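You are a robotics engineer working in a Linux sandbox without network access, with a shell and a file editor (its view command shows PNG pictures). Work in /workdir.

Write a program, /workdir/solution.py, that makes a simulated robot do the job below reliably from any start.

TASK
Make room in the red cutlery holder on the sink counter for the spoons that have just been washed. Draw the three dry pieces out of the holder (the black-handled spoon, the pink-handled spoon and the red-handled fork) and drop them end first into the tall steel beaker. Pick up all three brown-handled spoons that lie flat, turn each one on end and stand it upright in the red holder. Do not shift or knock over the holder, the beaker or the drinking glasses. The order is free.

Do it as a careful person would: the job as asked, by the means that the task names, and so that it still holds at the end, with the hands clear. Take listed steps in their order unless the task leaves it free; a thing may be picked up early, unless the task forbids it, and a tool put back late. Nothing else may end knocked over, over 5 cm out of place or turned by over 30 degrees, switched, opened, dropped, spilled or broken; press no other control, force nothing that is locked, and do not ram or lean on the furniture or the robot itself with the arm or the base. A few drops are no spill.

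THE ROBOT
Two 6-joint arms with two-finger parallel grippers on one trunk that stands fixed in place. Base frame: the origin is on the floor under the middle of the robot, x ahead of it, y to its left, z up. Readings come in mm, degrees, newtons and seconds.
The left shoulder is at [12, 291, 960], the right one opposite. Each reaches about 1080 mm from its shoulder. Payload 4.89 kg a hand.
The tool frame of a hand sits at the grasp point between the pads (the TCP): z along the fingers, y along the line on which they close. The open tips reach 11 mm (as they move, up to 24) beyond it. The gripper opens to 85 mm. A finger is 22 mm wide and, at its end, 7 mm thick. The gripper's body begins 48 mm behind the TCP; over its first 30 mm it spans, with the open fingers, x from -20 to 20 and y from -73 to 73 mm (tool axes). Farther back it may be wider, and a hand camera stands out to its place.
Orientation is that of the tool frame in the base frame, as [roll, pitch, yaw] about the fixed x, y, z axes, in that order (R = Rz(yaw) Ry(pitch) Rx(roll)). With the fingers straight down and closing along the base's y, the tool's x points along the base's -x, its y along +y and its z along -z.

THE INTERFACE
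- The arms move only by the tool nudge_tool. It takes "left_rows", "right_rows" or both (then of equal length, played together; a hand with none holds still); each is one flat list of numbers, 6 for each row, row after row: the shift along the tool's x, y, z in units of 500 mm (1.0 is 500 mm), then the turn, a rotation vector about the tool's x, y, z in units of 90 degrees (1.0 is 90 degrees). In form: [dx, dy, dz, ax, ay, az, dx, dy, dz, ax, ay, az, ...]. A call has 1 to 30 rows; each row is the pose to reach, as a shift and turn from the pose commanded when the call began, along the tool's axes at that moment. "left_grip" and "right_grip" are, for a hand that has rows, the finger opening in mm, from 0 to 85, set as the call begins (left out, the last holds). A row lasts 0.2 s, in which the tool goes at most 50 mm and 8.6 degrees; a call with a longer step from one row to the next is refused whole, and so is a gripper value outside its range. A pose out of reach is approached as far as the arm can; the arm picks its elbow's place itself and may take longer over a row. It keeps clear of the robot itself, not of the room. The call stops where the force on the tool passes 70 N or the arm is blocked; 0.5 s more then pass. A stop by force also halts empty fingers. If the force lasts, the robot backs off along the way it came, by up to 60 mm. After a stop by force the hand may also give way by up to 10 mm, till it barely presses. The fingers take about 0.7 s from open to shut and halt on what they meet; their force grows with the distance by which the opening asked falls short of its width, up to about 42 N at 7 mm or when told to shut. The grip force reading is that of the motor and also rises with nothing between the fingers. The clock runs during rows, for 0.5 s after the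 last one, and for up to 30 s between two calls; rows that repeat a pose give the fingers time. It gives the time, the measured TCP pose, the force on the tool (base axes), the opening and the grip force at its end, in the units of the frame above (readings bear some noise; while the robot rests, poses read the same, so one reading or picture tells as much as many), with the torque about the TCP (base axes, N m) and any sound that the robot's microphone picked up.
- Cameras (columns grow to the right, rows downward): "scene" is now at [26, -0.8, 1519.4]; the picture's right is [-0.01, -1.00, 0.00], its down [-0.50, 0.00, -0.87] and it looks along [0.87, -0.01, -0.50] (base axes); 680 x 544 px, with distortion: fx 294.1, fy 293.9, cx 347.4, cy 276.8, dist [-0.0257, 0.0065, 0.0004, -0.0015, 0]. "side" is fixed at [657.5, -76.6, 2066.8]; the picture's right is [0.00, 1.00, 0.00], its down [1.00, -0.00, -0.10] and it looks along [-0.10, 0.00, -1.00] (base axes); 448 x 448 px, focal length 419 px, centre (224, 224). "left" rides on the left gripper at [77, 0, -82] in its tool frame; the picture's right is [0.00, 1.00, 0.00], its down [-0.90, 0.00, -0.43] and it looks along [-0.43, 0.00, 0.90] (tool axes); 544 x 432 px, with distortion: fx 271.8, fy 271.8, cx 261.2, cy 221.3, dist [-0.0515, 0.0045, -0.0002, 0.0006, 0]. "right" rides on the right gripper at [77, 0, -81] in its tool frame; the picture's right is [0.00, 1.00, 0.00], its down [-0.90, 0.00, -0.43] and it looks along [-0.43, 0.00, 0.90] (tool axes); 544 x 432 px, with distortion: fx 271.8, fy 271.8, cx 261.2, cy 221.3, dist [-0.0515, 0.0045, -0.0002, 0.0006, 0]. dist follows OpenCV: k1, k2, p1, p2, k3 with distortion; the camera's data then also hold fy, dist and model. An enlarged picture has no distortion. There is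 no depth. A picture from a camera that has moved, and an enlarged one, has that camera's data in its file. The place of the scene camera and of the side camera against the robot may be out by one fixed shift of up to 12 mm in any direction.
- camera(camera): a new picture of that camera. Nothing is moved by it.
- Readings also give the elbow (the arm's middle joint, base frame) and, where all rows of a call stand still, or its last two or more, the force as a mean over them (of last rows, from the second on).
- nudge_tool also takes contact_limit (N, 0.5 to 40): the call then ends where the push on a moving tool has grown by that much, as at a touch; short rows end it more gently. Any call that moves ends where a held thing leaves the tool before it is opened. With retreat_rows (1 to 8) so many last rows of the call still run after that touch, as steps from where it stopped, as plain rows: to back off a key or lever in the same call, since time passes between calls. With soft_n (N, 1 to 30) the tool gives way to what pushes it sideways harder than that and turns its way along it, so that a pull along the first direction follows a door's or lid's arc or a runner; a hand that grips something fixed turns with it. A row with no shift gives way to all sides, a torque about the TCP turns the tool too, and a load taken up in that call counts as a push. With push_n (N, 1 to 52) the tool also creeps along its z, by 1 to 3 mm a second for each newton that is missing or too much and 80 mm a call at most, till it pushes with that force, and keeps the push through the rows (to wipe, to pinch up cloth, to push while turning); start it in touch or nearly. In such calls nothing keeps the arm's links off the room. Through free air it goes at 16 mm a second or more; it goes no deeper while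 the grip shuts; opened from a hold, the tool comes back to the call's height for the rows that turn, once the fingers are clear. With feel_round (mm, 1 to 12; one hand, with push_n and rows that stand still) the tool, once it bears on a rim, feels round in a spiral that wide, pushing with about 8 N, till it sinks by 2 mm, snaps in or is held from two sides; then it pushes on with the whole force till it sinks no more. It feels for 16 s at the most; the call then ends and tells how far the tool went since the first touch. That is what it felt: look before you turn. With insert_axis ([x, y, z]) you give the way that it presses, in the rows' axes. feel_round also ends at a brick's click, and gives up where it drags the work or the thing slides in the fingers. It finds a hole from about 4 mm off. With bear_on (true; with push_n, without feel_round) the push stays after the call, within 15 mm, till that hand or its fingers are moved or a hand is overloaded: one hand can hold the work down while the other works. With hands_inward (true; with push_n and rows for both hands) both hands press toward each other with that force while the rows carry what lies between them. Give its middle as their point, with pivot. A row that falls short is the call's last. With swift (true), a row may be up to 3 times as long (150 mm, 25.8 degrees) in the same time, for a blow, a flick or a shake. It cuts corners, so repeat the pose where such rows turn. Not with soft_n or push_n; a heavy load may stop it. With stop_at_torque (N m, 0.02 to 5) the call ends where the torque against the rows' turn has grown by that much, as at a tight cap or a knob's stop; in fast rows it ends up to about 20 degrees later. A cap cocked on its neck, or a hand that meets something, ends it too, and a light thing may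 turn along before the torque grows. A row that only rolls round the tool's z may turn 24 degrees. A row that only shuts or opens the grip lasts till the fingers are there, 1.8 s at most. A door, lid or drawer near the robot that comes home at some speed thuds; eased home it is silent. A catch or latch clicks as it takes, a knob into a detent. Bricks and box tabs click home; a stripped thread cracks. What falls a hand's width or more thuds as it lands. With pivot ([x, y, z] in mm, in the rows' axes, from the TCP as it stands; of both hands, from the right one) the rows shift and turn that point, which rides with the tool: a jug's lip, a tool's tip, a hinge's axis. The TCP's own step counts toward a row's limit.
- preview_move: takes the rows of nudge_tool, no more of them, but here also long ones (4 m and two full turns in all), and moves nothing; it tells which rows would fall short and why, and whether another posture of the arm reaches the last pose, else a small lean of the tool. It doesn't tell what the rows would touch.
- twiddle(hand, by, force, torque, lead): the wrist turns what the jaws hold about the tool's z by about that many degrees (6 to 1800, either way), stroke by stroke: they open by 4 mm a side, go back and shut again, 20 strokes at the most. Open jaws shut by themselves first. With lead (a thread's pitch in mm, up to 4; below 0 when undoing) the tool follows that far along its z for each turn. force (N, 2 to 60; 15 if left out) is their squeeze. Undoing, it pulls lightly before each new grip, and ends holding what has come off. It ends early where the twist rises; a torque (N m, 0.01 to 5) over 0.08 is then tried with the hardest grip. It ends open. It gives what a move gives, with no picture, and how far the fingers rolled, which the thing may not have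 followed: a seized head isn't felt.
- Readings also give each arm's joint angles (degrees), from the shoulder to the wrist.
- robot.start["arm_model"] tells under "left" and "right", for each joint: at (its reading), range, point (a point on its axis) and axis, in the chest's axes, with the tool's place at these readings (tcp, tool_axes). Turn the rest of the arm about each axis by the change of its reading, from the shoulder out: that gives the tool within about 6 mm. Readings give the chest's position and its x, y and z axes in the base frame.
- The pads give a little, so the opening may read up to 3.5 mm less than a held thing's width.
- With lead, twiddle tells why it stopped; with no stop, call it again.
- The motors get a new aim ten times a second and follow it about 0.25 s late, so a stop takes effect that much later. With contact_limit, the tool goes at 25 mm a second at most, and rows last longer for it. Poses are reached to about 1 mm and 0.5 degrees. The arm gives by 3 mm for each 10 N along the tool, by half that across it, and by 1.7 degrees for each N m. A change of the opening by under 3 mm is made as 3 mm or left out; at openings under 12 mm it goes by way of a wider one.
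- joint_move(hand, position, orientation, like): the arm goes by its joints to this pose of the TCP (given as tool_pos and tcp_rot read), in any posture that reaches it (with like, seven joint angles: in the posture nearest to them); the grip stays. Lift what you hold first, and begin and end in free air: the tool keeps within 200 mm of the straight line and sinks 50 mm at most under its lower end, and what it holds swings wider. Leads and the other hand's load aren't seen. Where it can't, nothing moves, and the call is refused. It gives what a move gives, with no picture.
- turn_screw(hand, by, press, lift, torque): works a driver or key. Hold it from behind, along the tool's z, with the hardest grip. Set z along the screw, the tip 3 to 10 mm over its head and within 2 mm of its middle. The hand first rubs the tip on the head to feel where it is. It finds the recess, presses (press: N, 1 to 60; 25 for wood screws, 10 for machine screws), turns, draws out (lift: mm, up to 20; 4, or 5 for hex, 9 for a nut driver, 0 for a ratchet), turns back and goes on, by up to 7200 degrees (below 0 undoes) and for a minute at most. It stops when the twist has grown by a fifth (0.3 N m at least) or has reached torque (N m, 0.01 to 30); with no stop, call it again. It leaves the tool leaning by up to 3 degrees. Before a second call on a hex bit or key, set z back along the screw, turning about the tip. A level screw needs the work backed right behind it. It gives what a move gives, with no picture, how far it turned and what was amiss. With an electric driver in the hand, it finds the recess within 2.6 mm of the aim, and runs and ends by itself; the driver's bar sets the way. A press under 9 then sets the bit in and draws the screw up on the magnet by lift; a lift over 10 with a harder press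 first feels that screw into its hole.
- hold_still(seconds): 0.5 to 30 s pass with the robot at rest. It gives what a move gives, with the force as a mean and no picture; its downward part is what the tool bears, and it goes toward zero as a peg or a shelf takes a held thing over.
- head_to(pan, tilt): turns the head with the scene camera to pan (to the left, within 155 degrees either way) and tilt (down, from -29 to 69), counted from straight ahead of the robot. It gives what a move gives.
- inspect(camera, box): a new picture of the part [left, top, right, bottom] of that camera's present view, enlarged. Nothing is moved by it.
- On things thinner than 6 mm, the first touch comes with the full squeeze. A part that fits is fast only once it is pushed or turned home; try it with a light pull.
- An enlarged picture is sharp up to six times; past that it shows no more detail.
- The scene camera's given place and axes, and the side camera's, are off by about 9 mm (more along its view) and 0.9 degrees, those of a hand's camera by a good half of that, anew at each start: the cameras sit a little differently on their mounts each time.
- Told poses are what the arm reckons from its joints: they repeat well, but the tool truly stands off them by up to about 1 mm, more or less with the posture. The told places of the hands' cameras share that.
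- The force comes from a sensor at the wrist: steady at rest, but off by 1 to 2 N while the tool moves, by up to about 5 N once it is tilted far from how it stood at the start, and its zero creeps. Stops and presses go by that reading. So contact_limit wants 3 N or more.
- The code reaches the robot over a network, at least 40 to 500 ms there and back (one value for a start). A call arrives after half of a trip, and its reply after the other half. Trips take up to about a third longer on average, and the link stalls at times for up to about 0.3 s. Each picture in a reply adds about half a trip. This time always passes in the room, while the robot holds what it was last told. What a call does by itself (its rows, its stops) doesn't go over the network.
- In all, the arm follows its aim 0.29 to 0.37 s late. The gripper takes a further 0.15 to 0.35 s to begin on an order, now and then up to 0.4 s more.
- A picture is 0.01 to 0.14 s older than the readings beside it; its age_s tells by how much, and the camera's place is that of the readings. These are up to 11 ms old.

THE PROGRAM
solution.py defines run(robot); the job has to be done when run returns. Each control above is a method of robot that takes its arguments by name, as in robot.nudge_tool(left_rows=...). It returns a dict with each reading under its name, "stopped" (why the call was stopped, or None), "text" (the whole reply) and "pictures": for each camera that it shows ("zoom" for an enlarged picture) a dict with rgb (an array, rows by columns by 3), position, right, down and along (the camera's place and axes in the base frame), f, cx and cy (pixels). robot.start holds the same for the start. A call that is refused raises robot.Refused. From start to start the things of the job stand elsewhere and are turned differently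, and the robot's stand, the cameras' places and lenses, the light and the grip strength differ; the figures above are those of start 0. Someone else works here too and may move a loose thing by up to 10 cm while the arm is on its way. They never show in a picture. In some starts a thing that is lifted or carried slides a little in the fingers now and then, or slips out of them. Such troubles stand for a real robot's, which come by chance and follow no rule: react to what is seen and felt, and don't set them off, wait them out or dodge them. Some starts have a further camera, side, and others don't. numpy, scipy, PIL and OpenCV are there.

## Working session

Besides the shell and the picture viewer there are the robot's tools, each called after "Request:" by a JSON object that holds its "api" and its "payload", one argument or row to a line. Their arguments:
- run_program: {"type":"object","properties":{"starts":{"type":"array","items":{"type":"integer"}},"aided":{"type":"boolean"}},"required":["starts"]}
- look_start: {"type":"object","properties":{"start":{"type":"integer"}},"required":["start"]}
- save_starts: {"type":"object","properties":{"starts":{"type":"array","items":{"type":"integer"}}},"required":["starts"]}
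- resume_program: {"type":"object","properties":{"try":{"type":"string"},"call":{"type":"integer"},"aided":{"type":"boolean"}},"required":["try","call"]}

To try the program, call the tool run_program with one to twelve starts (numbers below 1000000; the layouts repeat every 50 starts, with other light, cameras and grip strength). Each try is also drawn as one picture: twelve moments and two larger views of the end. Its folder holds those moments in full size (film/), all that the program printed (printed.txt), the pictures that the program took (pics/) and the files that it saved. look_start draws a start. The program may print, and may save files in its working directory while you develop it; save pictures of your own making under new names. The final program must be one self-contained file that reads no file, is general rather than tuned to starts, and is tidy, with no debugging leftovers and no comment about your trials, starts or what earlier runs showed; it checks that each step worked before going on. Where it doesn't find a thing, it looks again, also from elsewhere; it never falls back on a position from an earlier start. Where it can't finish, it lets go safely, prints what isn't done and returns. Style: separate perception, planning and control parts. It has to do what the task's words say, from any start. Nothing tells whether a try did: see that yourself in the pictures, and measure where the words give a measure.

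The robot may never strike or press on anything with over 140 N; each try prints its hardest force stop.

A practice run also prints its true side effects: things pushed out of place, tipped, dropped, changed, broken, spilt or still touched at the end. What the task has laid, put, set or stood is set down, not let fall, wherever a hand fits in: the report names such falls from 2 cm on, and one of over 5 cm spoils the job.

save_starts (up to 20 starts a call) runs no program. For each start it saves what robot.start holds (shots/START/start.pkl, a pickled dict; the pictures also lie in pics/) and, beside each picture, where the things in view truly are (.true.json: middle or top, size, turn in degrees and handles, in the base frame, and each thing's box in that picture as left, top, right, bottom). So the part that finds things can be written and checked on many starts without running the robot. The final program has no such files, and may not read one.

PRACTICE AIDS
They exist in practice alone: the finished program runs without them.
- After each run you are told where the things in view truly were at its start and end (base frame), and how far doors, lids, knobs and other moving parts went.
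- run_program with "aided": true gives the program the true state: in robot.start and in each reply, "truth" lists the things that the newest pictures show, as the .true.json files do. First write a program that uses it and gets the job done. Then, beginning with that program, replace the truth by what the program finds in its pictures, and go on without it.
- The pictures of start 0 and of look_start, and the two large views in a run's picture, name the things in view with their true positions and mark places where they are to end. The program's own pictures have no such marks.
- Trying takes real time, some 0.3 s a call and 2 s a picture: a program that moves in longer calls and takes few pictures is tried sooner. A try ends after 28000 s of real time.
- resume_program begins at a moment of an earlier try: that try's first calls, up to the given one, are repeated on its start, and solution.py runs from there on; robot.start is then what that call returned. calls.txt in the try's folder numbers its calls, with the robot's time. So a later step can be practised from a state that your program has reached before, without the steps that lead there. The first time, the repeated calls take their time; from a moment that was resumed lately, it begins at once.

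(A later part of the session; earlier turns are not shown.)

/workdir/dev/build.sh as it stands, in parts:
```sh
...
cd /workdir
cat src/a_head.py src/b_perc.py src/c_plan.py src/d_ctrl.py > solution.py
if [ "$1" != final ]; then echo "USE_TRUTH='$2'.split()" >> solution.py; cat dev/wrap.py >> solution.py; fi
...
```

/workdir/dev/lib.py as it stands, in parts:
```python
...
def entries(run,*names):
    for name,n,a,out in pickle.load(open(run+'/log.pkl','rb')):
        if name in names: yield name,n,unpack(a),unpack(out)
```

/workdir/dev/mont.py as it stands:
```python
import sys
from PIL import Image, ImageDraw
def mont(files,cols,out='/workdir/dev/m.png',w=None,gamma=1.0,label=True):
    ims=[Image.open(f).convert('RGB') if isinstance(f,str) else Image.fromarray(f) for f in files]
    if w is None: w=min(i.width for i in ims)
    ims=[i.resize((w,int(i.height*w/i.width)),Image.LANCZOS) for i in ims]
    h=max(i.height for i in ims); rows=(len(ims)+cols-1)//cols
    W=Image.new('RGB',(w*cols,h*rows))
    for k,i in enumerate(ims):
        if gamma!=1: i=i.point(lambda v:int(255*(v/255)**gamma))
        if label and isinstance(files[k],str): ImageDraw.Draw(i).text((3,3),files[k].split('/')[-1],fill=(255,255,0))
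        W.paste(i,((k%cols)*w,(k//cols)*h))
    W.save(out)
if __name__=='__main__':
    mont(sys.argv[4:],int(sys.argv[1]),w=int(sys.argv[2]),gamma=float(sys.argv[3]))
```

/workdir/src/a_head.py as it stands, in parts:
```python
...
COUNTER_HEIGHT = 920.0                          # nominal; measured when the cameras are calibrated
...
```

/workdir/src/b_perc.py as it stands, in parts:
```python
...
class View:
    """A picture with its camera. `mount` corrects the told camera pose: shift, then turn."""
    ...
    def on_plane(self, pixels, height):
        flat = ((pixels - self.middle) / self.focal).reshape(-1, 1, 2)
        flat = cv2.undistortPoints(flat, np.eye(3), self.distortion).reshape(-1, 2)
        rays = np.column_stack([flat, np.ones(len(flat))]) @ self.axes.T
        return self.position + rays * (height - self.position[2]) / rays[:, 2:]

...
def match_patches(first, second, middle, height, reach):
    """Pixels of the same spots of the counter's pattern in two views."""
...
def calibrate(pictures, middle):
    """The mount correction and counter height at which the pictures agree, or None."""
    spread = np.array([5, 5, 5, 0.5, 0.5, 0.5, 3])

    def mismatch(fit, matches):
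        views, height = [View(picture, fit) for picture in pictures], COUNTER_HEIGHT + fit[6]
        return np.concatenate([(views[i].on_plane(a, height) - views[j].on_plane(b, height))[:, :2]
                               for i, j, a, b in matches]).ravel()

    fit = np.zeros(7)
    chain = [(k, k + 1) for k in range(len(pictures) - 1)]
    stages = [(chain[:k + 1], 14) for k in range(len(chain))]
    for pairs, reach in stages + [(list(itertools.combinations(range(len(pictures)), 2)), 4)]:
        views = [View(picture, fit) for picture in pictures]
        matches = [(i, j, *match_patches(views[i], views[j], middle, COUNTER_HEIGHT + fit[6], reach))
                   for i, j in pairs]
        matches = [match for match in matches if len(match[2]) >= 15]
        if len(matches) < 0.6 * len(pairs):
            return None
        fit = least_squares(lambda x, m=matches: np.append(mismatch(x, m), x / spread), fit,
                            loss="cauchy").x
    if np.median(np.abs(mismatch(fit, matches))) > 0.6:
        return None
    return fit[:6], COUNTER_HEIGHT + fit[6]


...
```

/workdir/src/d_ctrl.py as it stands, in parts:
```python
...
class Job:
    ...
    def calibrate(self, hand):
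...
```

View /workdir/dev/m.png

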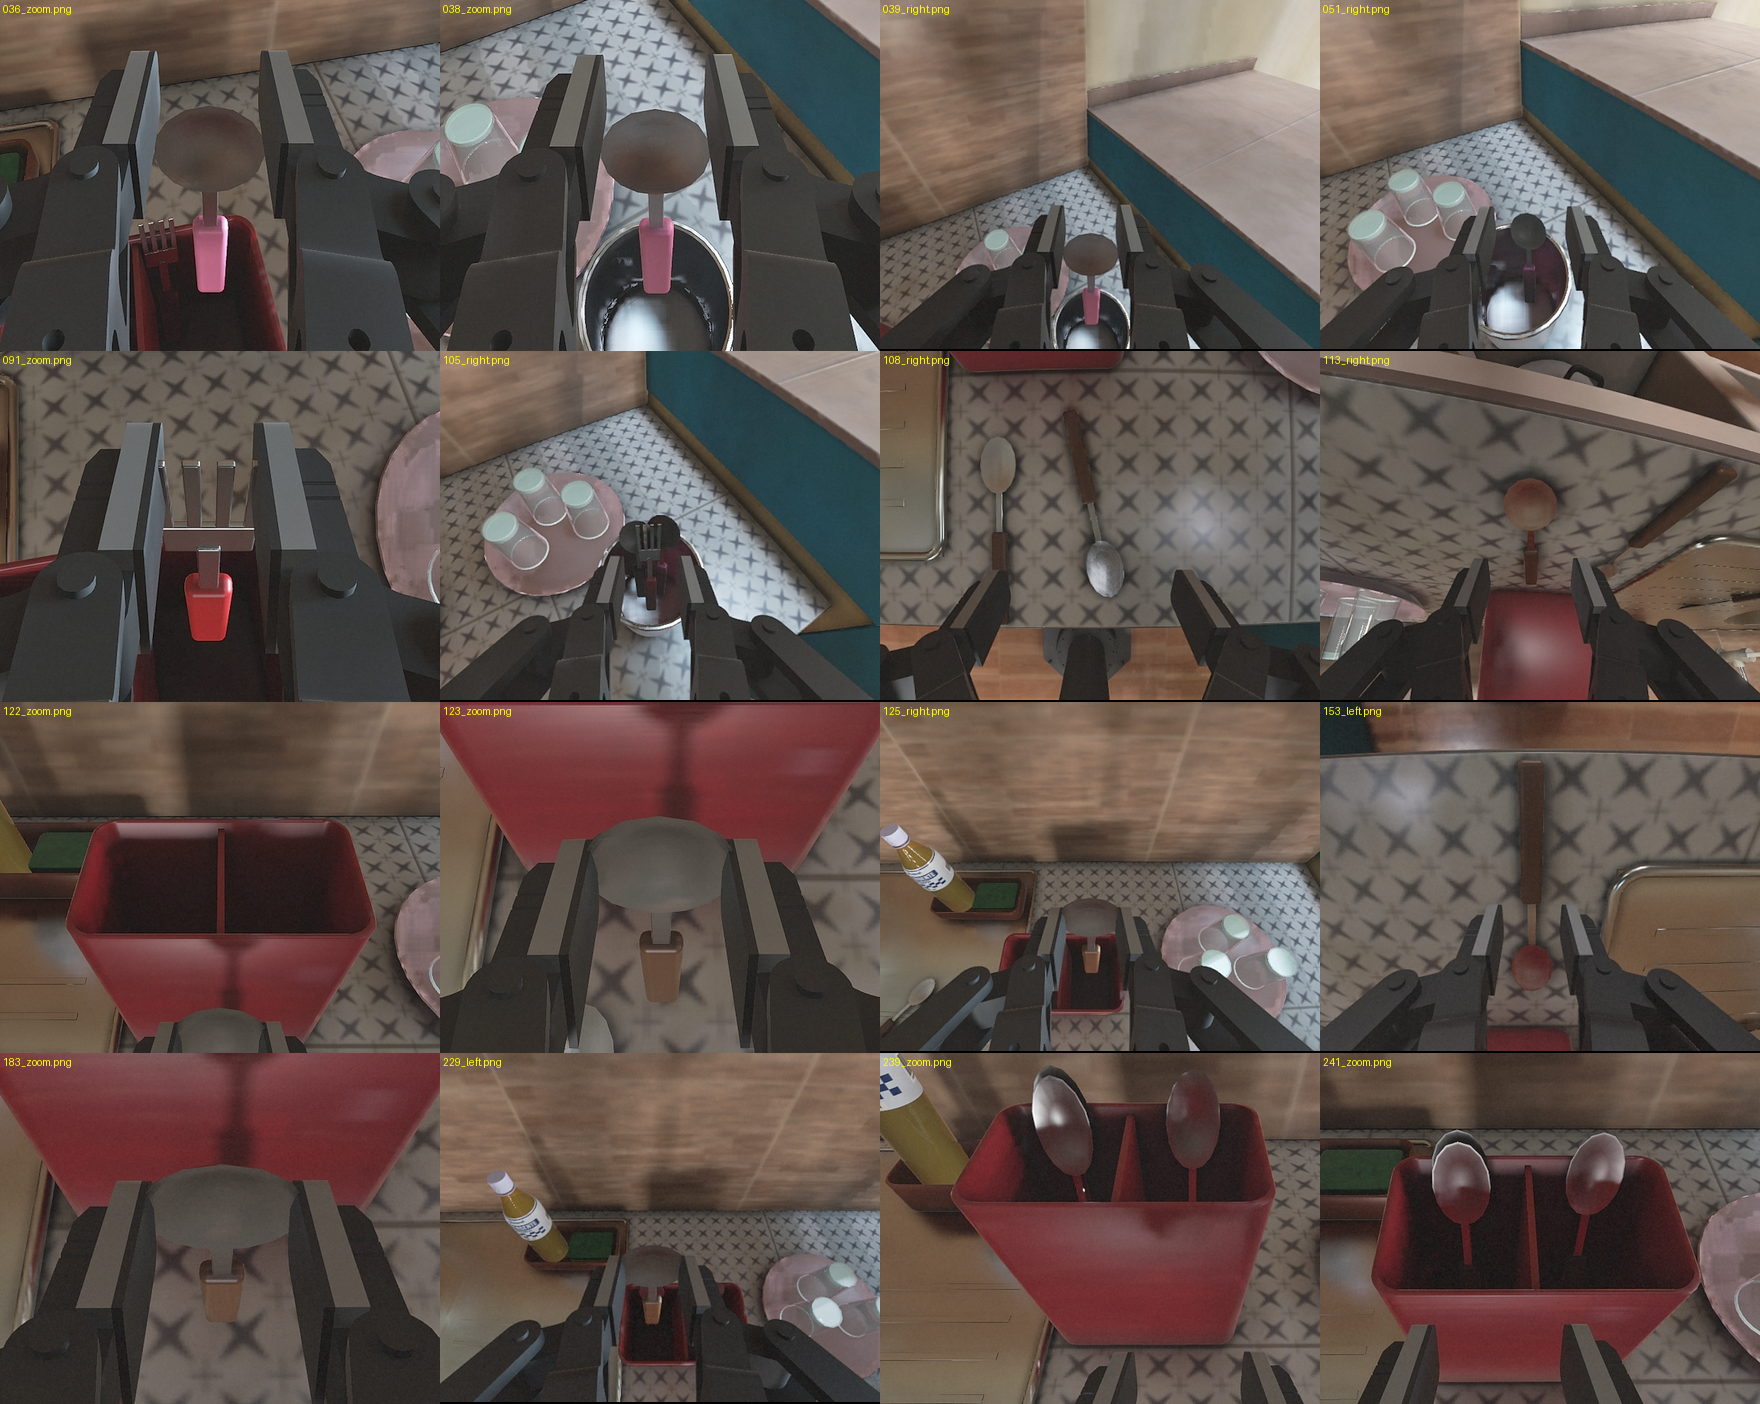

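Request:
{"api": "run_program", "payload": {
  "starts": [1,2,4,5,6,7,9,11,13,15],
  "aided": true
}}

```text
start 1: the program ran to its end; ended at 389 s after 192 calls; force stops 0; side effects: none; picture: runs/009_start1/film.png
truly, at the start (base frame, mm): spoon middle [841.0, 1.0, 1011.0], turned -1.0 degrees; steel beaker middle [604.0, -376.0, 995.0], turned -99.0 degrees; fork middle [873.0, 3.0, 1016.0], turned 0.0 degrees; spoon middle [854.0, 39.0, 1013.0], turned 16.0 degrees; spoon middle [764.0, 310.0, 927.0], turned 175.0 degrees; cutlery holder top [840.0, 20.0, 924.0], turned -90.0 degrees; spoon middle [620.0, -96.0, 924.0], turned 14.0 degrees; spoon middle [602.0, -225.0, 924.0], turned 35.0 degrees
truly, at the end (base frame, mm): spoon middle [622.0, -400.0, 1016.0], turned -28.0 degrees; steel beaker middle [604.0, -376.0, 995.0], turned -99.0 degrees; fork middle [612.0, -381.0, 1015.0], turned -32.0 degrees; spoon middle [629.0, -381.0, 1016.0], turned -32.0 degrees; spoon middle [851.0, 58.0, 1013.0], turned 0.0 degrees; cutlery holder top [840.0, 20.0, 924.0], turned -90.0 degrees; spoon middle [863.0, 62.0, 1014.0], turned 0.0 degrees; spoon middle [862.0, -23.0, 1014.0], turned -1.0 degrees

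start 2: the program ran to its end; ended at 258 s after 136 calls; force stops 0; side effects: none; picture: runs/009_start2/film.png
truly, at the start (base frame, mm): spoon middle [791.0, 1.0, 1011.0], turned -1.0 degrees; steel beaker middle [553.0, -383.0, 995.0], turned -109.0 degrees; fork middle [823.0, 3.0, 1016.0], turned 0.0 degrees; spoon middle [804.0, 38.0, 1013.0], turned 16.0 degrees; spoon middle [752.0, 368.0, 927.0], turned -123.0 degrees; spoon middle [562.0, 70.0, 924.0], turned -166.0 degrees; spoon middle [611.0, -37.0, 924.0], turned -8.0 degrees
truly, at the end (base frame, mm): spoon middle [574.0, -404.0, 1016.0], turned -10.0 degrees; steel beaker middle [553.0, -383.0, 995.0], turned -109.0 degrees; fork middle [562.0, -388.0, 1015.0], turned -29.0 degrees; spoon middle [581.0, -383.0, 1016.0], turned -31.0 degrees; spoon middle [752.0, 368.0, 927.0], turned -123.0 degrees; spoon middle [562.0, 70.0, 924.0], turned -166.0 degrees; spoon middle [819.0, -21.0, 1016.0], turned 0.0 degrees; cutlery holder middle [790.0, 20.0, 1002.0], turned -90.0 degrees
"solution.py", line 1332, in run
with contextlib.redirect_stdout(buf): _run(Proxy(robot))
File "solution.py", line 1234, in run
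Job(robot).run()
File "solution.py", line 1225, in run
self.use(hand)
File "solution.py", line 1079, in use
self.calibrate(hand)
File "solution.py", line 1074, in calibrate
hand.mount, self.scene.counter = calibrate(pictures, self.scene.holder.world((-150, -100, 0)))
TypeError: cannot unpack non-iterable NoneType object

start 4: the program ran to its end; ended at 424 s after 190 calls; force stops 0; side effects: none; picture: runs/009_start4/film.png
truly, at the start (base frame, mm): spoon middle [841.0, 1.0, 1011.0], turned -1.0 degrees; steel beaker middle [580.0, -365.0, 995.0], turned 2.0 degrees; fork middle [873.0, 3.0, 1016.0], turned 0.0 degrees; spoon middle [854.0, 39.0, 1013.0], turned 16.0 degrees; spoon middle [790.0, 327.0, 927.0], turned -12.0 degrees; spoon middle [698.0, -13.0, 924.0], turned 127.0 degrees; spoon middle [565.0, -164.0, 924.0], turned 108.0 degrees
truly, at the end (base frame, mm): spoon middle [601.0, -387.0, 1016.0], turned -18.0 degrees; steel beaker middle [580.0, -365.0, 995.0], turned 2.0 degrees; fork middle [589.0, -369.0, 1015.0], turned -30.0 degrees; spoon middle [608.0, -366.0, 1016.0], turned -31.0 degrees; spoon middle [855.0, 63.0, 1015.0], turned 5.0 degrees; cutlery holder top [840.0, 20.0, 924.0], turned -90.0 degrees; spoon middle [869.0, 60.0, 1016.0], turned 0.0 degrees; spoon middle [868.0, -19.0, 1016.0], turned 2.0 degrees

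start 5: the program ran to its end; ended at 346 s after 188 calls; force stops 0; side effects: none; picture: runs/009_start5/film.png
truly, at the start (base frame, mm): spoon middle [791.0, 1.0, 1011.0], turned -1.0 degrees; steel beaker middle [615.0, -332.0, 995.0], turned 89.0 degrees; fork middle [823.0, 3.0, 1016.0], turned 0.0 degrees; spoon middle [804.0, 39.0, 1013.0], turned 16.0 degrees; spoon middle [606.0, 402.0, 927.0], turned 70.0 degrees; spoon middle [580.0, 60.0, 924.0], turned 0.0 degrees; spoon middle [608.0, -97.0, 924.0], turned -6.0 degrees
truly, at the end (base frame, mm): spoon middle [634.0, -354.0, 1016.0], turned -21.0 degrees; steel beaker middle [615.0, -332.0, 995.0], turned 89.0 degrees; fork middle [625.0, -338.0, 1015.0], turned -30.0 degrees; spoon middle [642.0, -333.0, 1016.0], turned -30.0 degrees; spoon middle [606.0, 398.0, 927.0], turned 70.0 degrees; spoon middle [813.0, 60.0, 1014.0], turned 0.0 degrees; spoon middle [813.0, -21.0, 1014.0], turned 0.0 degrees; dish soap bottle middle [970.0, 285.0, 1043.0], turned -90.0 degrees; soap caddy middle [970.0, 235.0, 943.0], turned -90.0 degrees; cutlery holder middle [790.0, 20.0, 1002.0], turned -90.0 degrees; lid middle [970.0, 285.0, 1152.0], turned -90.0 degrees; sponge middle [970.0, 195.0, 943.0]
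p.after, 15)
File "solution.py", line 967, in move
self.follow([self.pose, nearest_turn(goal, self.pose)], step, 5.0, **options)
if not self.play(part, **options):
File "solution.py", line 953, in play
self.send(np.hstack([(poses[:, :3] - start[:3]) @ axes / 500, np.degrees(turns) / 90]),
**options)
File "solution.py", line 943, in send
raise Setback("the piece slipped out of the fingers")
<run_path>.Setback: the piece slipped out of the fingers

start 6: the program ran to its end; ended at 340 s after 187 calls; force stops 0; side effects: none; picture: runs/009_start6/film.png
truly, at the start (base frame, mm): spoon middle [841.0, 1.0, 1011.0], turned -1.0 degrees; steel beaker middle [595.0, -283.0, 995.0], turned -122.0 degrees; fork middle [873.0, 3.0, 1016.0], turned 0.0 degrees; spoon middle [854.0, 38.0, 1013.0], turned 16.0 degrees; spoon middle [772.0, 411.0, 927.0], turned 118.0 degrees; cutlery holder top [840.0, 20.0, 924.0], turned -90.0 degrees; spoon middle [620.0, 34.0, 924.0], turned 1.0 degrees; spoon middle [621.0, -77.0, 924.0], turned -147.0 degrees
truly, at the end (base frame, mm): spoon middle [615.0, -306.0, 1016.0], turned -15.0 degrees; steel beaker middle [595.0, -283.0, 995.0], turned -122.0 degrees; fork middle [605.0, -289.0, 1015.0], turned -34.0 degrees; spoon middle [620.0, -289.0, 1016.0], turned -39.0 degrees; spoon middle [862.0, 60.0, 1014.0], turned -1.0 degrees; cutlery holder top [845.0, 20.0, 924.0], turned -92.0 degrees; spoon middle [870.0, 61.0, 1014.0], turned -2.0 degrees; spoon middle [873.0, -23.0, 1016.0], turned -2.0 degrees
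truly, parts that move: kitchen tap handle turns from 0 (shut) to 90 (open) degrees: -0 at the start, -0 to -0 on the way, -0 at the end; kitchen tap spout turns from -30 (shut) to 30 (open) degrees: 0 at the start, 0 to 0 on the way, 0 at the end

start 7: the program ran to its end; ended at 115 s after 71 calls; force stops 0; side effects: none; picture: runs/009_start7/film.png
truly, at the start (base frame, mm): spoon middle [791.0, 1.0, 1011.0], turned -1.0 degrees; steel beaker middle [550.0, -276.0, 995.0], turned -50.0 degrees; fork middle [823.0, 3.0, 1016.0], turned 0.0 degrees; spoon middle [804.0, 38.0, 1013.0], turned 16.0 degrees; spoon middle [805.0, 301.0, 927.0], turned 154.0 degrees; cutlery holder top [790.0, 20.0, 924.0], turned -90.0 degrees; spoon middle [580.0, 60.0, 924.0], turned 0.0 degrees; spoon middle [566.0, -28.0, 924.0], turned -173.0 degrees
truly, at the end (base frame, mm): spoon middle [570.0, -298.0, 1016.0], turned -19.0 degrees; steel beaker middle [550.0, -276.0, 995.0], turned -50.0 degrees; fork middle [830.0, -2.0, 1017.0], turned -84.0 degrees; spoon middle [575.0, -282.0, 1016.0], turned -40.0 degrees; spoon middle [805.0, 301.0, 927.0], turned 154.0 degrees; cutlery holder top [790.0, 20.0, 924.0], turned -90.0 degrees; spoon middle [580.0, 60.0, 924.0], turned 0.0 degrees; spoon middle [566.0, -28.0, 924.0], turned -173.0 degrees; cutlery holder middle [790.0, 20.0, 1002.0], turned -90.0 degrees; drinking glass middle [810.0, -227.0, 970.0], turned -90.0 degrees; lid middle [970.0, 285.0, 1152.0], turned -90.0 degrees; sponge middle [970.0, 195.0, 943.0]; drinking glass middle [875.0, -285.0, 970.0], turned -90.0 degrees; dish soap bottle middle [970.0, 285.0, 1043.0], turned -90.0 degrees; soap caddy middle [970.0, 235.0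, 943.0], turned -90.0 degrees; glass tray middle [830.0, -285.0, 930.0], turned -90.0 degrees
lution.py", line 1123, in draw
hand.follow([hand.pose, shifted(hand.pose, 12 * UP), nearest_turn(grip.after, hand.pose)],
15, 3)
if not self.play(part, **options):
File "solution.py", line 953, in play
self.send(np.hstack([(poses[:, :3] - start[:3]) @ axes / 500, np.degrees(turns) / 90]),
**options)
File "solution.py", line 943, in send
raise Setback("the piece slipped out of the fingers")
<run_path>.Setback: the piece slipped out of the fingers

start 9: the program ran to its end; ended at 332 s after 189 calls; force stops 0; side effects: none; picture: runs/009_start9/film.png
truly, at the start (base frame, mm): spoon middle [791.0, -49.0, 1011.0], turned -1.0 degrees; steel beaker middle [606.0, -428.0, 995.0], turned 9.0 degrees; fork middle [823.0, -47.0, 1016.0], turned 0.0 degrees; spoon middle [804.0, -12.0, 1013.0], turned 16.0 degrees; spoon middle [824.0, 275.0, 927.0], turned 140.0 degrees; cutlery holder top [790.0, -30.0, 924.0], turned -90.0 degrees; spoon middle [580.0, 10.0, 924.0], turned 0.0 degrees; spoon middle [563.0, -137.0, 924.0], turned 177.0 degrees
truly, at the end (base frame, mm): spoon middle [618.0, -456.0, 1016.0], turned -41.0 degrees; steel beaker middle [606.0, -428.0, 995.0], turned 9.0 degrees; fork middle [617.0, -434.0, 1015.0], turned -30.0 degrees; spoon middle [632.0, -433.0, 1016.0], turned -30.0 degrees; spoon middle [812.0, 13.0, 1014.0], turned 1.0 degrees; cutlery holder top [790.0, -30.0, 924.0], turned -90.0 degrees; spoon middle [804.0, -71.0, 1014.0], turned 0.0 degrees; spoon middle [819.0, -71.0, 1016.0], turned 0.0 degrees
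truly, parts that move: kitchen tap handle turns from 0 (shut) to 90 (open) degrees: -0 at the start, -0 to -0 on the way, -0 at the end; kitchen tap spout turns from -30 (shut) to 30 (open) degrees: 0 at the start, 0 to 0 on the way, 0 at the end

start 11: the program ran to its end; ended at 401 s after 188 calls; force stops 0; side effects: none; picture: runs/009_start11/film.png
truly, at the start (base frame, mm): spoon middle [791.0, 1.0, 1011.0], turned -1.0 degrees; steel beaker middle [604.0, -286.0, 995.0], turned 102.0 degrees; fork middle [823.0, 3.0, 1016.0], turned 0.0 degrees; spoon middle [804.0, 39.0, 1013.0], turned 16.0 degrees; spoon middle [638.0, 326.0, 927.0], turned 90.0 degrees; spoon middle [580.0, 60.0, 924.0], turned 0.0 degrees; spoon middle [619.0, -96.0, 924.0], turned 124.0 degrees
truly, at the end (base frame, mm): spoon middle [625.0, -307.0, 1016.0], turned -17.0 degrees; steel beaker middle [604.0, -286.0, 995.0], turned 102.0 degrees; fork middle [613.0, -290.0, 1015.0], turned -29.0 degrees; spoon middle [631.0, -286.0, 1016.0], turned -29.0 degrees; spoon middle [805.0, 62.0, 1014.0], turned 0.0 degrees; cutlery holder top [790.0, 20.0, 924.0], turned -90.0 degrees; spoon middle [818.0, 60.0, 1016.0], turned 0.0 degrees; spoon middle [813.0, -19.0, 1014.0], turned 1.0 degrees

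start 13: the program ran to its end; ended at 369 s after 204 calls; force stops 0; side effects: none; picture: runs/009_start13/film.png
truly, at the start (base frame, mm): spoon middle [741.0, 1.0, 1011.0], turned -1.0 degrees; steel beaker middle [513.0, -206.0, 995.0], turned 21.0 degrees; fork middle [773.0, 3.0, 1016.0], turned 0.0 degrees; spoon middle [754.0, 38.0, 1013.0], turned 16.0 degrees; spoon middle [692.0, 255.0, 927.0], turned 102.0 degrees; cutlery holder top [740.0, 20.0, 924.0], turned -90.0 degrees; spoon middle [500.0, 93.0, 924.0], turned -1.0 degrees; spoon middle [531.0, -63.0, 924.0], turned 176.0 degrees
truly, at the end (base frame, mm): spoon middle [539.0, -222.0, 1016.0], turned -1.0 degrees; steel beaker middle [513.0, -206.0, 995.0], turned 21.0 degrees; fork middle [521.0, -212.0, 1015.0], turned -30.0 degrees; spoon middle [536.0, -208.0, 1016.0], turned -29.0 degrees; spoon middle [755.0, 62.0, 1015.0], turned 0.0 degrees; cutlery holder top [740.0, 20.0, 924.0], turned -90.0 degrees; spoon middle [768.0, 64.0, 1016.0], turned 7.0 degrees; spoon middle [763.0, -20.0, 1014.0], turned 1.0 degrees

start 15: the program ran to its end; ended at 416 s after 221 calls; force stops 0; side effects: none; picture: runs/009_start15/film.png
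truly, at the start (base frame, mm): spoon middle [791.0, 51.0, 1011.0], turned -1.0 degrees; steel beaker middle [530.0, -212.0, 995.0], turned -105.0 degrees; fork middle [823.0, 53.0, 1016.0], turned 0.0 degrees; spoon middle [804.0, 89.0, 1013.0], turned 16.0 degrees; spoon middle [746.0, 491.0, 927.0], turned -22.0 degrees; cutlery holder top [790.0, 70.0, 924.0], turned -90.0 degrees; spoon middle [580.0, 110.0, 924.0], turned 0.0 degrees; spoon middle [598.0, -18.0, 924.0], turned 52.0 degrees
truly, at the end (base frame, mm): spoon middle [549.0, -235.0, 1016.0], turned -20.0 degrees; steel beaker middle [530.0, -212.0, 995.0], turned -105.0 degrees; fork middle [539.0, -218.0, 1015.0], turned -30.0 degrees; spoon middle [557.0, -214.0, 1016.0], turned -33.0 degrees; spoon middle [799.0, 111.0, 1013.0], turned 1.0 degrees; cutlery holder top [790.0, 70.0, 924.0], turned -90.0 degrees; spoon middle [813.0, 113.0, 1014.0], turned 0.0 degrees; spoon middle [812.0, 29.0, 1014.0], turned 0.0 degrees
truly, parts that move: kitchen tap handle turns from 0 (shut) to 90 (open) degrees: -0 at the start, -0 to -0 on the way, -0 at the end; kitchen tap spout turns from -30 (shut) to 30 (open) degrees: 0 at the start, 0 to 0 on the way, 0 at the end
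```

```bash
cd /workdir; tail -n 22 runs/009_start5/trace.txt | head -13| cut -c1-200; echo; echo ---7; tail -n 18 runs/009_start7/trace.txt | head -9 | cut -c1-220; echo; echo --- 6; grep -n "cutl(" runs/009_start6/trace.txt | cut -c1-200; echo --- held; grep -h find_held runs/00[89]_start*/trace.txt | python3 -c "
import sys,re,numpy as np
out=[]
for l in sys.stdin:
    a=[np.array(x.split(),float) for x in re.findall(r'\[(.*?)\]',l)]
    out.append(round(float(np.linalg.norm(a[0]-a[1])),1))
print(out)"
```

```text
   #178 t328.8 l [ 555.1  372.3 1036.1   30.    -0.5   25.1] o 85.3 F [0.5, -0.1, 1.0] q7 -157.2  
   find_lying spoonB[606. 402. 927.] y70 e0 s1.00 
   #180 t330.6 l [ 555.3  372.  1036.1   30.    -0.3   25.1] o 30.0 F [0.4, -0.4, 0.8] q7 -157.1  
   #181 t334.8 l [ 578.2  379.7 1012.3  140.2    0.1   12.4] o 30.0 F [-0.7, -0.2, 0.0] q7 -45.3  
   #182 t338.7 l [ 600.6  386.5  987.9 -110.    -0.1   -0.2] o 30.0 F [0.0, -0.2, 0.6] q7 59.4  
   find_lying spoonB[606. 402. 927.] y70 e0 s1.00 
> lift left spoonB[606. 402. 927.] y70 e0 s1.00
   #184 t339.9 l [ 600.   387.   957.6 -110.1   -0.1   -0.2] o 30.0 F [0.3, 0.0, 0.9] q7 59.2  
   #185 t342.1 l [ 599.9  387.   946.7 -110.1    0.     0.3] o 30.0 F [0.3, -0.6, 1.5] q7 58.9 stopped in row 8 (left hand): the force on the tool changed by as much as was asked; the commanded pose n
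   #186 t343.0 l [ 601.   387.2  947.6 -110.1   -0.1   -0.2] o 30.0 F [0.3, 0.3, 0.5] q7 59.2  
   #187 t344.5 l [ 601.   387.1  947.5 -110.1   -0.1   -0.2] o 14.7 F [0.2, 0.1, 0.5] q7 59.2  
   #188 t345.9 l [ 600.2  387.   988.6 -109.6    0.2    0.2] o 0.0 F [0.2, -0.1, -0.1] q7 59.5 stopped in row 3 (left hand): the held thing left the tool; the commanded pose is now the measured one 
p.after, 15)

---7
   find_holder [ 790.   20. 1085.] y0.0 
   #65 t106.2 r [ 681.    38.5 1136.5   -0.1   -0.2   55.7] o 39.7 F [-1.2, -1.2, -1.1] q7 -158.4  
   find_holder [ 790.   20. 1085.] y0.0 
   find_standing forkB[ 823.    3. 1016.] y0 e83 s1.00 
   #67 t108.2 r [ 800.1    3.1 1153.2    0.     0.2   52.5] o 27.6 F [-0.5, -1.3, -1.4] q7 -163.1  
   #69 t111.7 r [ 820.8    3.3 1109.4    0.     0.2   52. ] o 27.6 F [-0.6, -0.9, -1.3] q7 -163.4  
   #70 t113.2 r [ 820.7    3.3 1109.2    0.     0.2   52. ] o 19.5 F [-0.4, -0.6, -1.0] q7 -163.4  
   #71 t114.8 r [ 808.6   -3.3 1171.    -2.5   -0.2   53.8] o 0.0 F [-0.7, -1.3, -1.5] q7 -161.9 stopped in row 5 (right hand): the held thing left the tool; the commanded pose is now the measured one 
lution.py", line 1123, in draw

--- 6
11:     T cutl(840,20,1002 y-90 t0 f920)
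181:     T spoo(863,61,1016 y0 t73 f925) spoo(874,-22,1017 y0 t78 f925) cutl(843,20,1004 y-90 t2 f920)
184:     T spoo(869,62,1014 y1 t74 f924) spoo(873,-23,1016 y-2 t80 f924) cutl(845,20,1002 y-92 t0 f920)
--- held
[3.1, 0.6, 2.5, 0.9, 1.0, 3.7, 0.6, 6.4, 0.5, 0.4, 1.1, 0.6, 0.5, 0.7, 1.6, 0.6, 0.4, 0.4, 0.8, 1.2, 0.4, 0.2, 0.2, 0.8, 1.4, 1.1, 2.8, 0.5, 0.2, 0.6, 0.6, 1.0, 0.4, 0.5, 1.1, 0.9, 0.3, 0.6, 0.2, 0.2, 0.9, 0.3, 0.6, 1.9, 2.8, 0.9, 0.2, 0.5, 1.0, 1.1, 0.9, 1.8, 1.2, 1.3, 0.5, 1.0, 7.2, 5.1, 0.3, 0.7, 1.0, 0.6, 0.4, 1.4, 0.9, 0.3, 1.0, 0.7, 0.6, 0.5, 0.8, 3.6, 0.4, 1.0, 0.6, 0.6, 0.8, 0.4, 1.1, 0.4, 0.8, 0.8, 12.6, 0.6, 4.5, 4.1, 5.0, 0.3, 1.0, 0.9, 0.3, 0.4, 0.8, 0.6, 0.7, 9.8, 0.9, 5.5, 1.3, 1.1]
```

```bash
cd /workdir && sed -n 165,186p runs/009_start6/trace.txt | cut -c1-190; for d in runs/00[89]_start*; do echo $d $(awk '/^> (lift|pick)/{printf "%s ", $2} /^     T/ && NR>1 {n=split($0,a,"spoo"); for(i=2;i<=n;i++) if (a[i] ~ /,92[0-9] y/) {sub(/ t.*/,")",a[i]); printf "%s ", a[i]}}' $d/trace.txt); done; grep -H find_held runs/009_start{13,15,6}/trace.txt | cut -c9-160
```

```text
   #142 t255.9 l [657.9  97.  959.1  59.7  -0.3 -31.9] o 46.5 F [-0.2, 0.8, -0.2] q7 -117.3  
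   #143 t258.6 l [657.9  97.1 944.   60.1   0.1 -31.5] o 46.5 F [-0.3, 1.4, -0.1] q7 -116.5 stopped in row 9 (left hand): the force on the tool changed by as much as was asked; the commanded
   #144 t259.5 l [658.   96.3 946.   60.2   0.3 -32.1] o 46.5 F [-0.1, 0.9, -0.9] q7 -116.7  
   #145 t261.0 l [658.   96.3 946.1  60.2   0.3 -32.1] o 30.4 F [0.0, 0.8, -0.9] q7 -116.7  
   #146 t262.3 l [657.6  97.1 990.8  59.7   0.3 -32.1] o 30.4 F [0.3, 0.4, -0.8] q7 -117.3  
> stand_in_holder left
   #147 t266.8 l [ 708.4   20.2 1115.6   -0.1   -0.3   56.1] o 30.4 F [-3.9, 0.2, 0.3] q7 -162.8  
     T spoo(724,19,1042 y28 t89 f950)
   find_holder [ 840.   20. 1085.] y0.0 
   find_held spoonB[ 724.    19.7 1042. ] y178 e79 s1.00 was spoonB[ 728.1   19.7 1041.6] y179 e76 s1.00
> lower left
   #150 t270.1 l [ 832.9   60.9 1285.     0.2   -0.1   45.7] o 30.4 F [-3.4, -0.2, 0.5] q7 -165.6  
     T spoo(836,60,1209 y1 t79 f1117)
   #152 t274.8 l [ 850.8   61.  1194.    -0.2   -0.1   42.7] o 30.4 F [-2.7, -0.3, 0.8] q7 -165.9  
   #153 t279.3 l [ 869.2   61.2 1103.     0.3    0.4   39.2] o 30.4 F [-3.5, -0.6, 0.7] q7 -165.5  
   #154 t281.9 l [ 868.8   61.5 1091.4   -0.3   -0.2   39.7] o 30.4 F [-2.8, 0.1, 0.7] q7 -165.9 stopped in row 8 (left hand): the force on the tool changed by as much as was asked; the comm
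     T spoo(863,61,1016 y0 t73 f925) spoo(874,-22,1017 y0 t78 f925) cutl(843,20,1004 y-90 t2 f920)
   #156 t283.3 l [ 869.6   61.5 1091.    -0.3   -0.1   39.7] o 39.9 F [-2.3, 0.4, 0.7] q7 -165.9  
   #157 t284.8 l [ 834.7   62.1 1146.    -0.2   -0.2   39.7] o 39.9 F [-2.5, -0.3, -0.3] q7 -165.2  
     T spoo(869,62,1014 y1 t74 f924) spoo(873,-23,1016 y-2 t80 f924) cutl(845,20,1002 y-92 t0 f920)
> pick left spoonB[772. 411. 927.] y118 e0 s1.00
   #159 t288.3 l [ 720.3  381.6 1039.1   30.     0.    25. ] o 85.0 F [-0.9, -0.3, 0.8] q7 -156.6  
runs/008_start0 pick lift pick lift (580,60,924 y-60) lift pick lift (721,349,927 y-69) lift
runs/008_start3 pick lift pick lift pick (783,314,927 y-136) lift
runs/009_start1 pick lift pick lift (621,-97,924 y74) lift pick lift
runs/009_start11 pick lift pick lift (581,60,924 y-60) lift pick lift
runs/009_start13 pick lift pick lift (500,92,929 y29) lift pick lift (692,254,927 y132) lift
runs/009_start15 pick lift (598,-18,924 y112) lift pick lift (580,111,924 y-60) lift pick lift (746,492,927 y-82) lift
runs/009_start2 pick lift (611,-37,924 y-128) lift
runs/009_start4 pick lift pick lift pick lift (791,327,927 y-132) lift
runs/009_start5 pick lift (608,-96,924 y84) lift pick lift (580,60,924 y-60) lift pick lift
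runs/009_start6 pick lift pick lift (621,33,927 y60) lift pick lift
runs/009_start7
runs/009_start9 pick lift pick lift (580,10,924 y-60) lift pick lift
_start13/trace.txt:   find_held spoonB[ 732.9  -21.6 1209. ] y6 e89 s1.00 was spoonB[ 733.1  -21.6 1209.2] y9 e89 s1.00
_start13/trace.txt:   find_held spoonB[ 508.9 -204.2 1208. ] y-41 e89 s1.00 was spoonB[ 509.4 -204.3 1207.6] y-63 e90 s1.00
_start13/trace.txt:   find_held spoonB[ 734.    61.6 1210. ] y13 e89 s1.00 was spoonB[ 734.2   61.6 1210.1] y15 e90 s1.00
_start13/trace.txt:   find_held spoonB[ 510.4 -203.5 1208. ] y-162 e89 s1.00 was spoonB[ 510.2 -203.4 1208. ] y-142 e90 s1.00
_start13/trace.txt:   find_held forkB[ 734.   -21.8 1210. ] y-81 e90 s1.00 was forkB[ 734.   -21.8 1209.1] y-74 e90 s1.00
_start13/trace.txt:   find_held forkB[ 508.8 -203.3 1209. ] y13 e90 s1.00 was forkB[ 508.8 -203.4 1209.3] y18 e90 s1.00
_start13/trace.txt:   find_held spoonB[ 628.    19.8 1039. ] y-2 e89 s1.00 was spoonB[ 627.4   19.8 1039. ] y-1 e88 s1.00
_start13/trace.txt:   find_held spoonB[ 626.    19.5 1040. ] y174 e87 s1.00 was spoonB[ 627.9   19.5 1039.9] y176 e86 s1.00
_start13/trace.txt:   find_held spoonB[ 630.    20.5 1038. ] y-91 e90 s1.00 was spoonB[ 627.3   20.5 1038.6] y-7 e88 s1.00
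_start15/trace.txt:   find_held spoonB[ 784.   28. 1209.] y-7 e89 s1.00 was spoonB[ 784.6   27.9 1209.6] y-4 e90 s1.00
_start15/trace.txt:   find_held spoonB[ 526.2 -210.6 1209. ] y92 e90 s1.00 was spoonB[ 526.  -210.5 1209. ] y29 e90 s1.00
_start15/trace.txt:   find_held spoonB[ 785.   111.3 1209. ] y-15 e90 s1.00 was spoonB[ 785.   111.3 1209.5] y-17 e90 s1.00
_start15/trace.txt:   find_held spoonB[ 527.7 -209.8 1209. ] y154 e89 s1.00 was spoonB[ 527.  -209.3 1208.4] y176 e90 s1.00
_start15/trace.txt:   find_held forkB[ 784.2   28.4 1210. ] y20 e89 s1.00 was forkB[ 784.3   28.4 1208.9] y22 e89 s1.00
_start15/trace.txt:   find_held forkB[ 528.3 -209.5 1208. ] y45 e90 s1.00 was forkB[ 528.2 -209.5 1208.9] y27 e90 s1.00
_start15/trace.txt:   find_held spoonB[ 679.    69.8 1040. ] y-14 e89 s1.00 was spoonB[ 677.7   69.8 1038.8] y-7 e88 s1.00
_start15/trace.txt:   find_held spoonB[ 679.    70.4 1040. ] y17 e89 s1.00 was spoonB[ 677.8   70.4 1039.7] y6 e88 s1.00
_start15/trace.txt:   find_held spoonB[ 679.    69.7 1038. ] y0 e89 s1.00 was spoonB[ 677.9   69.7 1037.3] y-0 e88 s1.00
_start6/trace.txt:   find_held spoonB[ 834.   -21.2 1210. ] y29 e90 s1.00 was spoonB[ 835.   -21.4 1210.3] y128 e90 s1.00
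_start6/trace.txt:   find_held spoonB[ 591.9 -281.1 1208. ] y-106 e90 s1.00 was spoonB[ 592.  -281.1 1208.4] y-116 e90 s1.00
_start6/trace.txt:   find_held spoonB[ 834.   62. 1209.] y52 e90 s1.00 was spoonB[ 833.9   62.  1209.8] y30 e90 s1.00
_start6/trace.txt:   find_held spoonB[ 589.7 -279.1 1210. ] y-30 e90 s1.00 was spoonB[ 590.  -279.3 1209.3] y-30 e90 s1.00
_start6/trace.txt:   find_held forkB[ 845.   -22.9 1201. ] y170 e85 s1.00 was forkB[ 836.7  -21.4 1210.4] y170 e90 s1.00
_start6/trace.txt:   find_held forkB[ 591.2 -281.6 1210. ] y-12 e90 s1.00 was forkB[ 591.7 -281.9 1209.8] y53 e90 s1.00
_start6/trace.txt:   find_held spoonB[ 732.    19.9 1038. ] y177 e89 s1.00 was spoonB[ 727.5   19.9 1037.9] y1 e87 s1.00
_start6/trace.txt:   find_held spoonB[ 724.    19.7 1042. ] y178 e79 s1.00 was spoonB[ 728.1   19.7 1041.6] y179 e76 s1.00
_start6/trace.txt:   find_held spoonB[ 732.    19.7 1039. ] y-180 e88 s1.00 was spoonB[ 727.    19.7 1039.1] y0 e88 s1.00
```

```bash
cd /workdir && grep -h "calibrate" runs/00[89]_start*/trace.txt | grep -v File | cut -c1-90 | paste - - ; cd dev && cat > t5.py <<'E'
from lib import *
E=list(entries('/workdir/runs/009_start2','calibrate'))
pics,mid=E[1][2]
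mont([p['rgb'] for p in pics]+[E[0][2][0][1]['rgb']],3,w=500)
fit=np.zeros(7)
views=[View(p,fit) for p in pics]
for i in range(4):
    print(i,len(match_patches(views[i],views[i+1],mid,920,14)[0]),len(match_patches(views[i],views[i+1],mid,920,22)[0]))
E
python3 t5.py
```

```text
   calibrate [ 1.7  2.4  4.  -0.2  0.   0.1]; 920.7354632457262 	   calibrate [-0.6  4.2 10.9 -0.4  0.   0.2]; 921.3076324139108 
   calibrate [-1.2  4.9  1.8  0.2  0.3  0.5]; 919.79129196329 	   calibrate [5.2 0.6 4.4 0.9 0.2 0.2]; 919.979010168643 
   calibrate [ 4.8 -1.7 -0.5  0.3  0.3  0.1]; 919.9024269800802 	   calibrate [ 1.1 -0.7 -0.1 -0.1  0.3  0.3]; 921.86410075623 
   calibrate [ 2.5  3.8 -1.4 -0.   0.4 -0.4]; 919.4598374587597 	   calibrate [ 0.2  0.7 -5.1  0.1 -0.2 -0.2]; 919.7938184134719 
   calibrate [ 6.7  1.5  1.8 -0.6 -0.3  0.1]; 919.3231568656203 	   calibrate [ 2.9  3.7  1.2 -0.3  0.1  0.2]; 919.9447611404134 
   calibrate [-2.8  0.7 11.8  0.7 -0.4 -0.2]; 919.6082665232146 	   calibrate [-2.9  2.8 -3.  -0.3  0.6 -0.1]; 920.1701738356878 
   calibrate [ 4.4  1.   6.2 -0.5  0.4 -0. ]; 920.1728643853701 	   calibrate None 
self.calibrate(hand)	hand.mount, self.scene.counter = calibrate(pictures, self.scene.holder.world((-150, -100, 
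   calibrate [-3.2  0.2 -9.   0.1  0.6  0. ]; 919.6963352425024 	   calibrate [ 0.4  0.6 -5.9 -0.3  0.2 -0.4]; 920.2257382592653 
   calibrate [-3.2  1.8 -7.7 -0.3  0.5  0. ]; 920.4333865019195 	   calibrate [-1.1 -1.2 12.  -0.3 -0.3 -0.3]; 920.066381343102 
   calibrate [ 5.   1.1 -4.   0.5 -0.1  0.1]; 920.6745625633858 	   calibrate [ 0.3 -0.5 12.4  0.1  0.2  0.1]; 921.3147152624259 
   calibrate [ 1.8  3.4  0.6  0.1  0.3 -0. ]; 919.8750510026038 	   calibrate [ 3.1  0.3  2.5 -0.6  0.1 -0.1]; 920.0186533545345 
   calibrate [-1.4  1.3 -4.5  0.1  0.3 -0. ]; 919.6110832692721 	
0 86 72
1 219 213
2 195 187
3 138 129
```

View /workdir/dev/m.png

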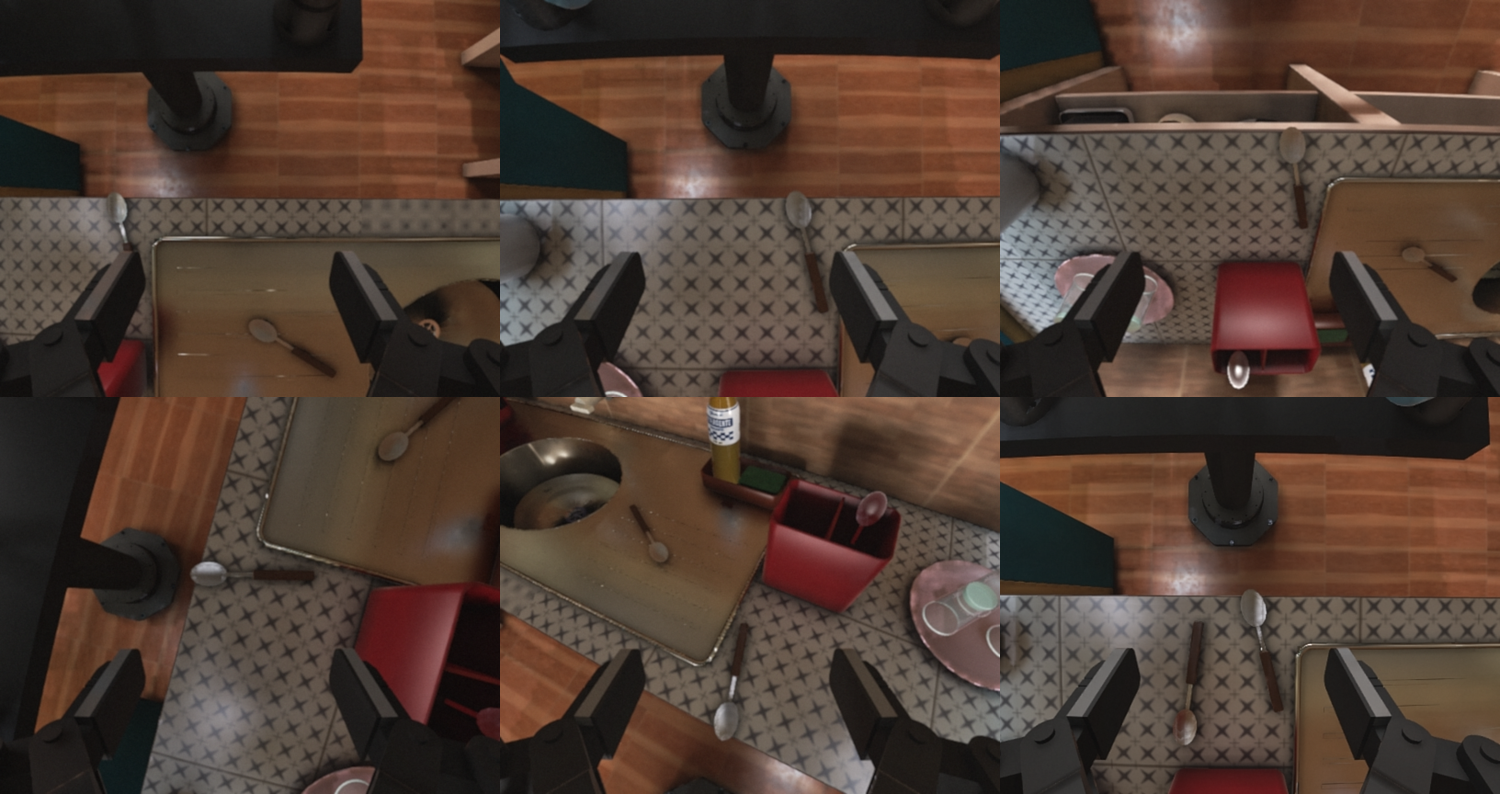

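```bash
cd /workdir/dev && cat > t5.py <<'E'
from lib import *
E=list(entries('/workdir/runs/009_start2','calibrate'))
pics,mid=E[1][2]
views=[View(p) for p in pics]
for i,j in itertools.combinations(range(5),2):
    a,b=match_patches(views[i],views[j],mid,920,14)
    d=(views[j].on_plane(b,920)-views[i].on_plane(a,920))[:,:2]
    print(i,j,len(a),np.percentile(d,[10,30,50,70,90],axis=0).T.ravel())
print(calibrate([pics[k] for k in (4,3,2,1,0)],mid),calibrate([pics[k] for k in (2,1,3,4,0)],mid))
E
python3 t5.py
```

```text
0 1 86 [1.1 1.3 1.4 1.6 1.7 2.  2.3 2.6 3.  3.9]
0 2 84 [-1.9 -1.4 -1.2 -0.9 -0.7  2.3  2.4  2.5  2.7  2.8]
0 3 89 [1.9 2.2 2.3 2.7 3.1 5.8 6.3 6.6 6.8 7.6]
0 4 47 [6.2 6.3 6.4 6.5 7.6 3.9 4.2 4.4 4.6 5.1]
1 2 219 [-4.2 -3.6 -2.9 -2.2 -1.8 -1.1 -0.5 -0.   0.4  1.3]
1 3 186 [0.7 1.  1.2 1.4 1.7 3.6 3.8 3.9 3.9 4.1]
1 4 138 [5.  5.1 5.6 6.4 6.8 0.5 1.1 1.3 1.4 1.7]
2 3 195 [3.  3.4 4.1 4.8 5.7 3.2 3.7 3.9 4.2 4.8]
2 4 154 [ 7.1  7.9  9.3 10.4 11.1 -0.8  0.7  1.6  1.9  2.4]
3 4 138 [ 4.   4.2  4.4  4.6  4.9 -3.4 -2.6 -2.4 -2.4 -2.3]
(array([ 1.7,  0.5,  5.7, -0.5, -0.1, -0. ]), np.float64(920.0961310243111)) (array([ 1.7,  0.6,  5.6, -0.5, -0.1, -0. ]), np.float64(920.0991147679357))
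```

```bash
cd /workdir && python3 - <<'E'
p='src/b_perc.py'; s=open(p).read()
a=s.index("    fit = np.zeros(7)\n"); b=s.index("    if np.median(np.abs(mismatch")
s=s[:a]+'''    fit = np.zeros(7)
    stages = [(count, 14, 10.0) for count in range(2, len(pictures) + 1)] + [(len(pictures), 4, 1.0)]
    for count, reach, caution in stages:
        views = [View(picture, fit) for picture in pictures]
        matches = [(i, j, *match_patches(views[i], views[j], middle, COUNTER_HEIGHT + fit[6], reach))
                   for i, j in itertools.combinations(range(count), 2)]
        matches = [match for match in matches if len(match[2]) >= 15]
        if len(matches) < count - 1:
            return None
        fit = least_squares(lambda x, m=matches, c=caution: np.append(mismatch(x, m), c * x / spread),
                            fit, loss="soft_l1", f_scale=0.5 * caution).x
'''+s[b:]
open(p,'w').write(s)
E
cd dev && cat > t5.py <<'E'
from lib import *
rng=np.random.default_rng(1)
for run in sorted(glob.glob('/workdir/runs/00[89]_*'))[::2]:
  for n,k,(pics,mid),out in entries(run,'calibrate'):
    pics=[pics[k] for k in (1,2,3,4,0)]
    t=time.time(); r=calibrate(pics,mid); o=[]
    dt=time.time()-t
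    for _ in range(2):
        m=np.concatenate([rng.normal(size=3)*(4,4,9),rng.normal(size=3)*.55])
        P=[]
        for p in pics:
            v=View(p,r[0]); p2=dict(p,position=v.position,right=v.axes[:,0],down=v.axes[:,1],along=v.axes[:,2]); v=View(p2,m)
            P.append(dict(p,position=v.position,right=v.axes[:,0],down=v.axes[:,1],along=v.axes[:,2]))
        r2=calibrate(P,mid)
        o.append(f'FAIL{m}' if r2 is None else round(np.linalg.norm(View(P[0],r2[0]).position-View(pics[0],r[0]).position),1))
    print(run[-8:],r[0],round(r[1],1),out and round(out[1],1),*o,round(dt))
E
python3 t5.py
```

```text
8_start0 [ 1.6  2.3  4.  -0.2  0.   0.1] 920.7 920.7 0.0 0.1 14
8_start0 [-0.6  4.2 10.9 -0.4  0.   0.2] 921.3 921.3 0.0 0.0 12
9_start1 [ 4.8 -1.7 -0.4  0.3  0.3  0.1] 919.9 919.9 0.0 0.0 13
9_start1 [ 1.3 -0.7 -0.1 -0.1  0.3  0.3] 921.9 921.9 0.0 0.0 10
_start13 [ 6.6  1.6  1.8 -0.6 -0.3  0.1] 919.4 919.3 0.0 0.0 13
_start13 [ 3.   3.7  1.2 -0.3  0.1  0.2] 920.0 919.9 0.0 0.0 11
9_start2 [ 4.4  1.   6.2 -0.5  0.4 -0. ] 920.2 920.2 0.0 0.0 17
9_start2 [ 1.7  0.6  5.7 -0.5 -0.1 -0. ] 920.1 None 0.0 0.0 14
9_start5 [-3.2  1.8 -7.6 -0.3  0.5  0. ] 920.4 920.4 0.0 0.0 16
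9_start5 [-1.1 -1.1 12.  -0.3 -0.3 -0.3] 920.1 920.1 0.0 0.0 18
9_start7 [ 1.8  3.4  0.6  0.1  0.3 -0. ] 919.9 919.9 0.0 0.0 12
```

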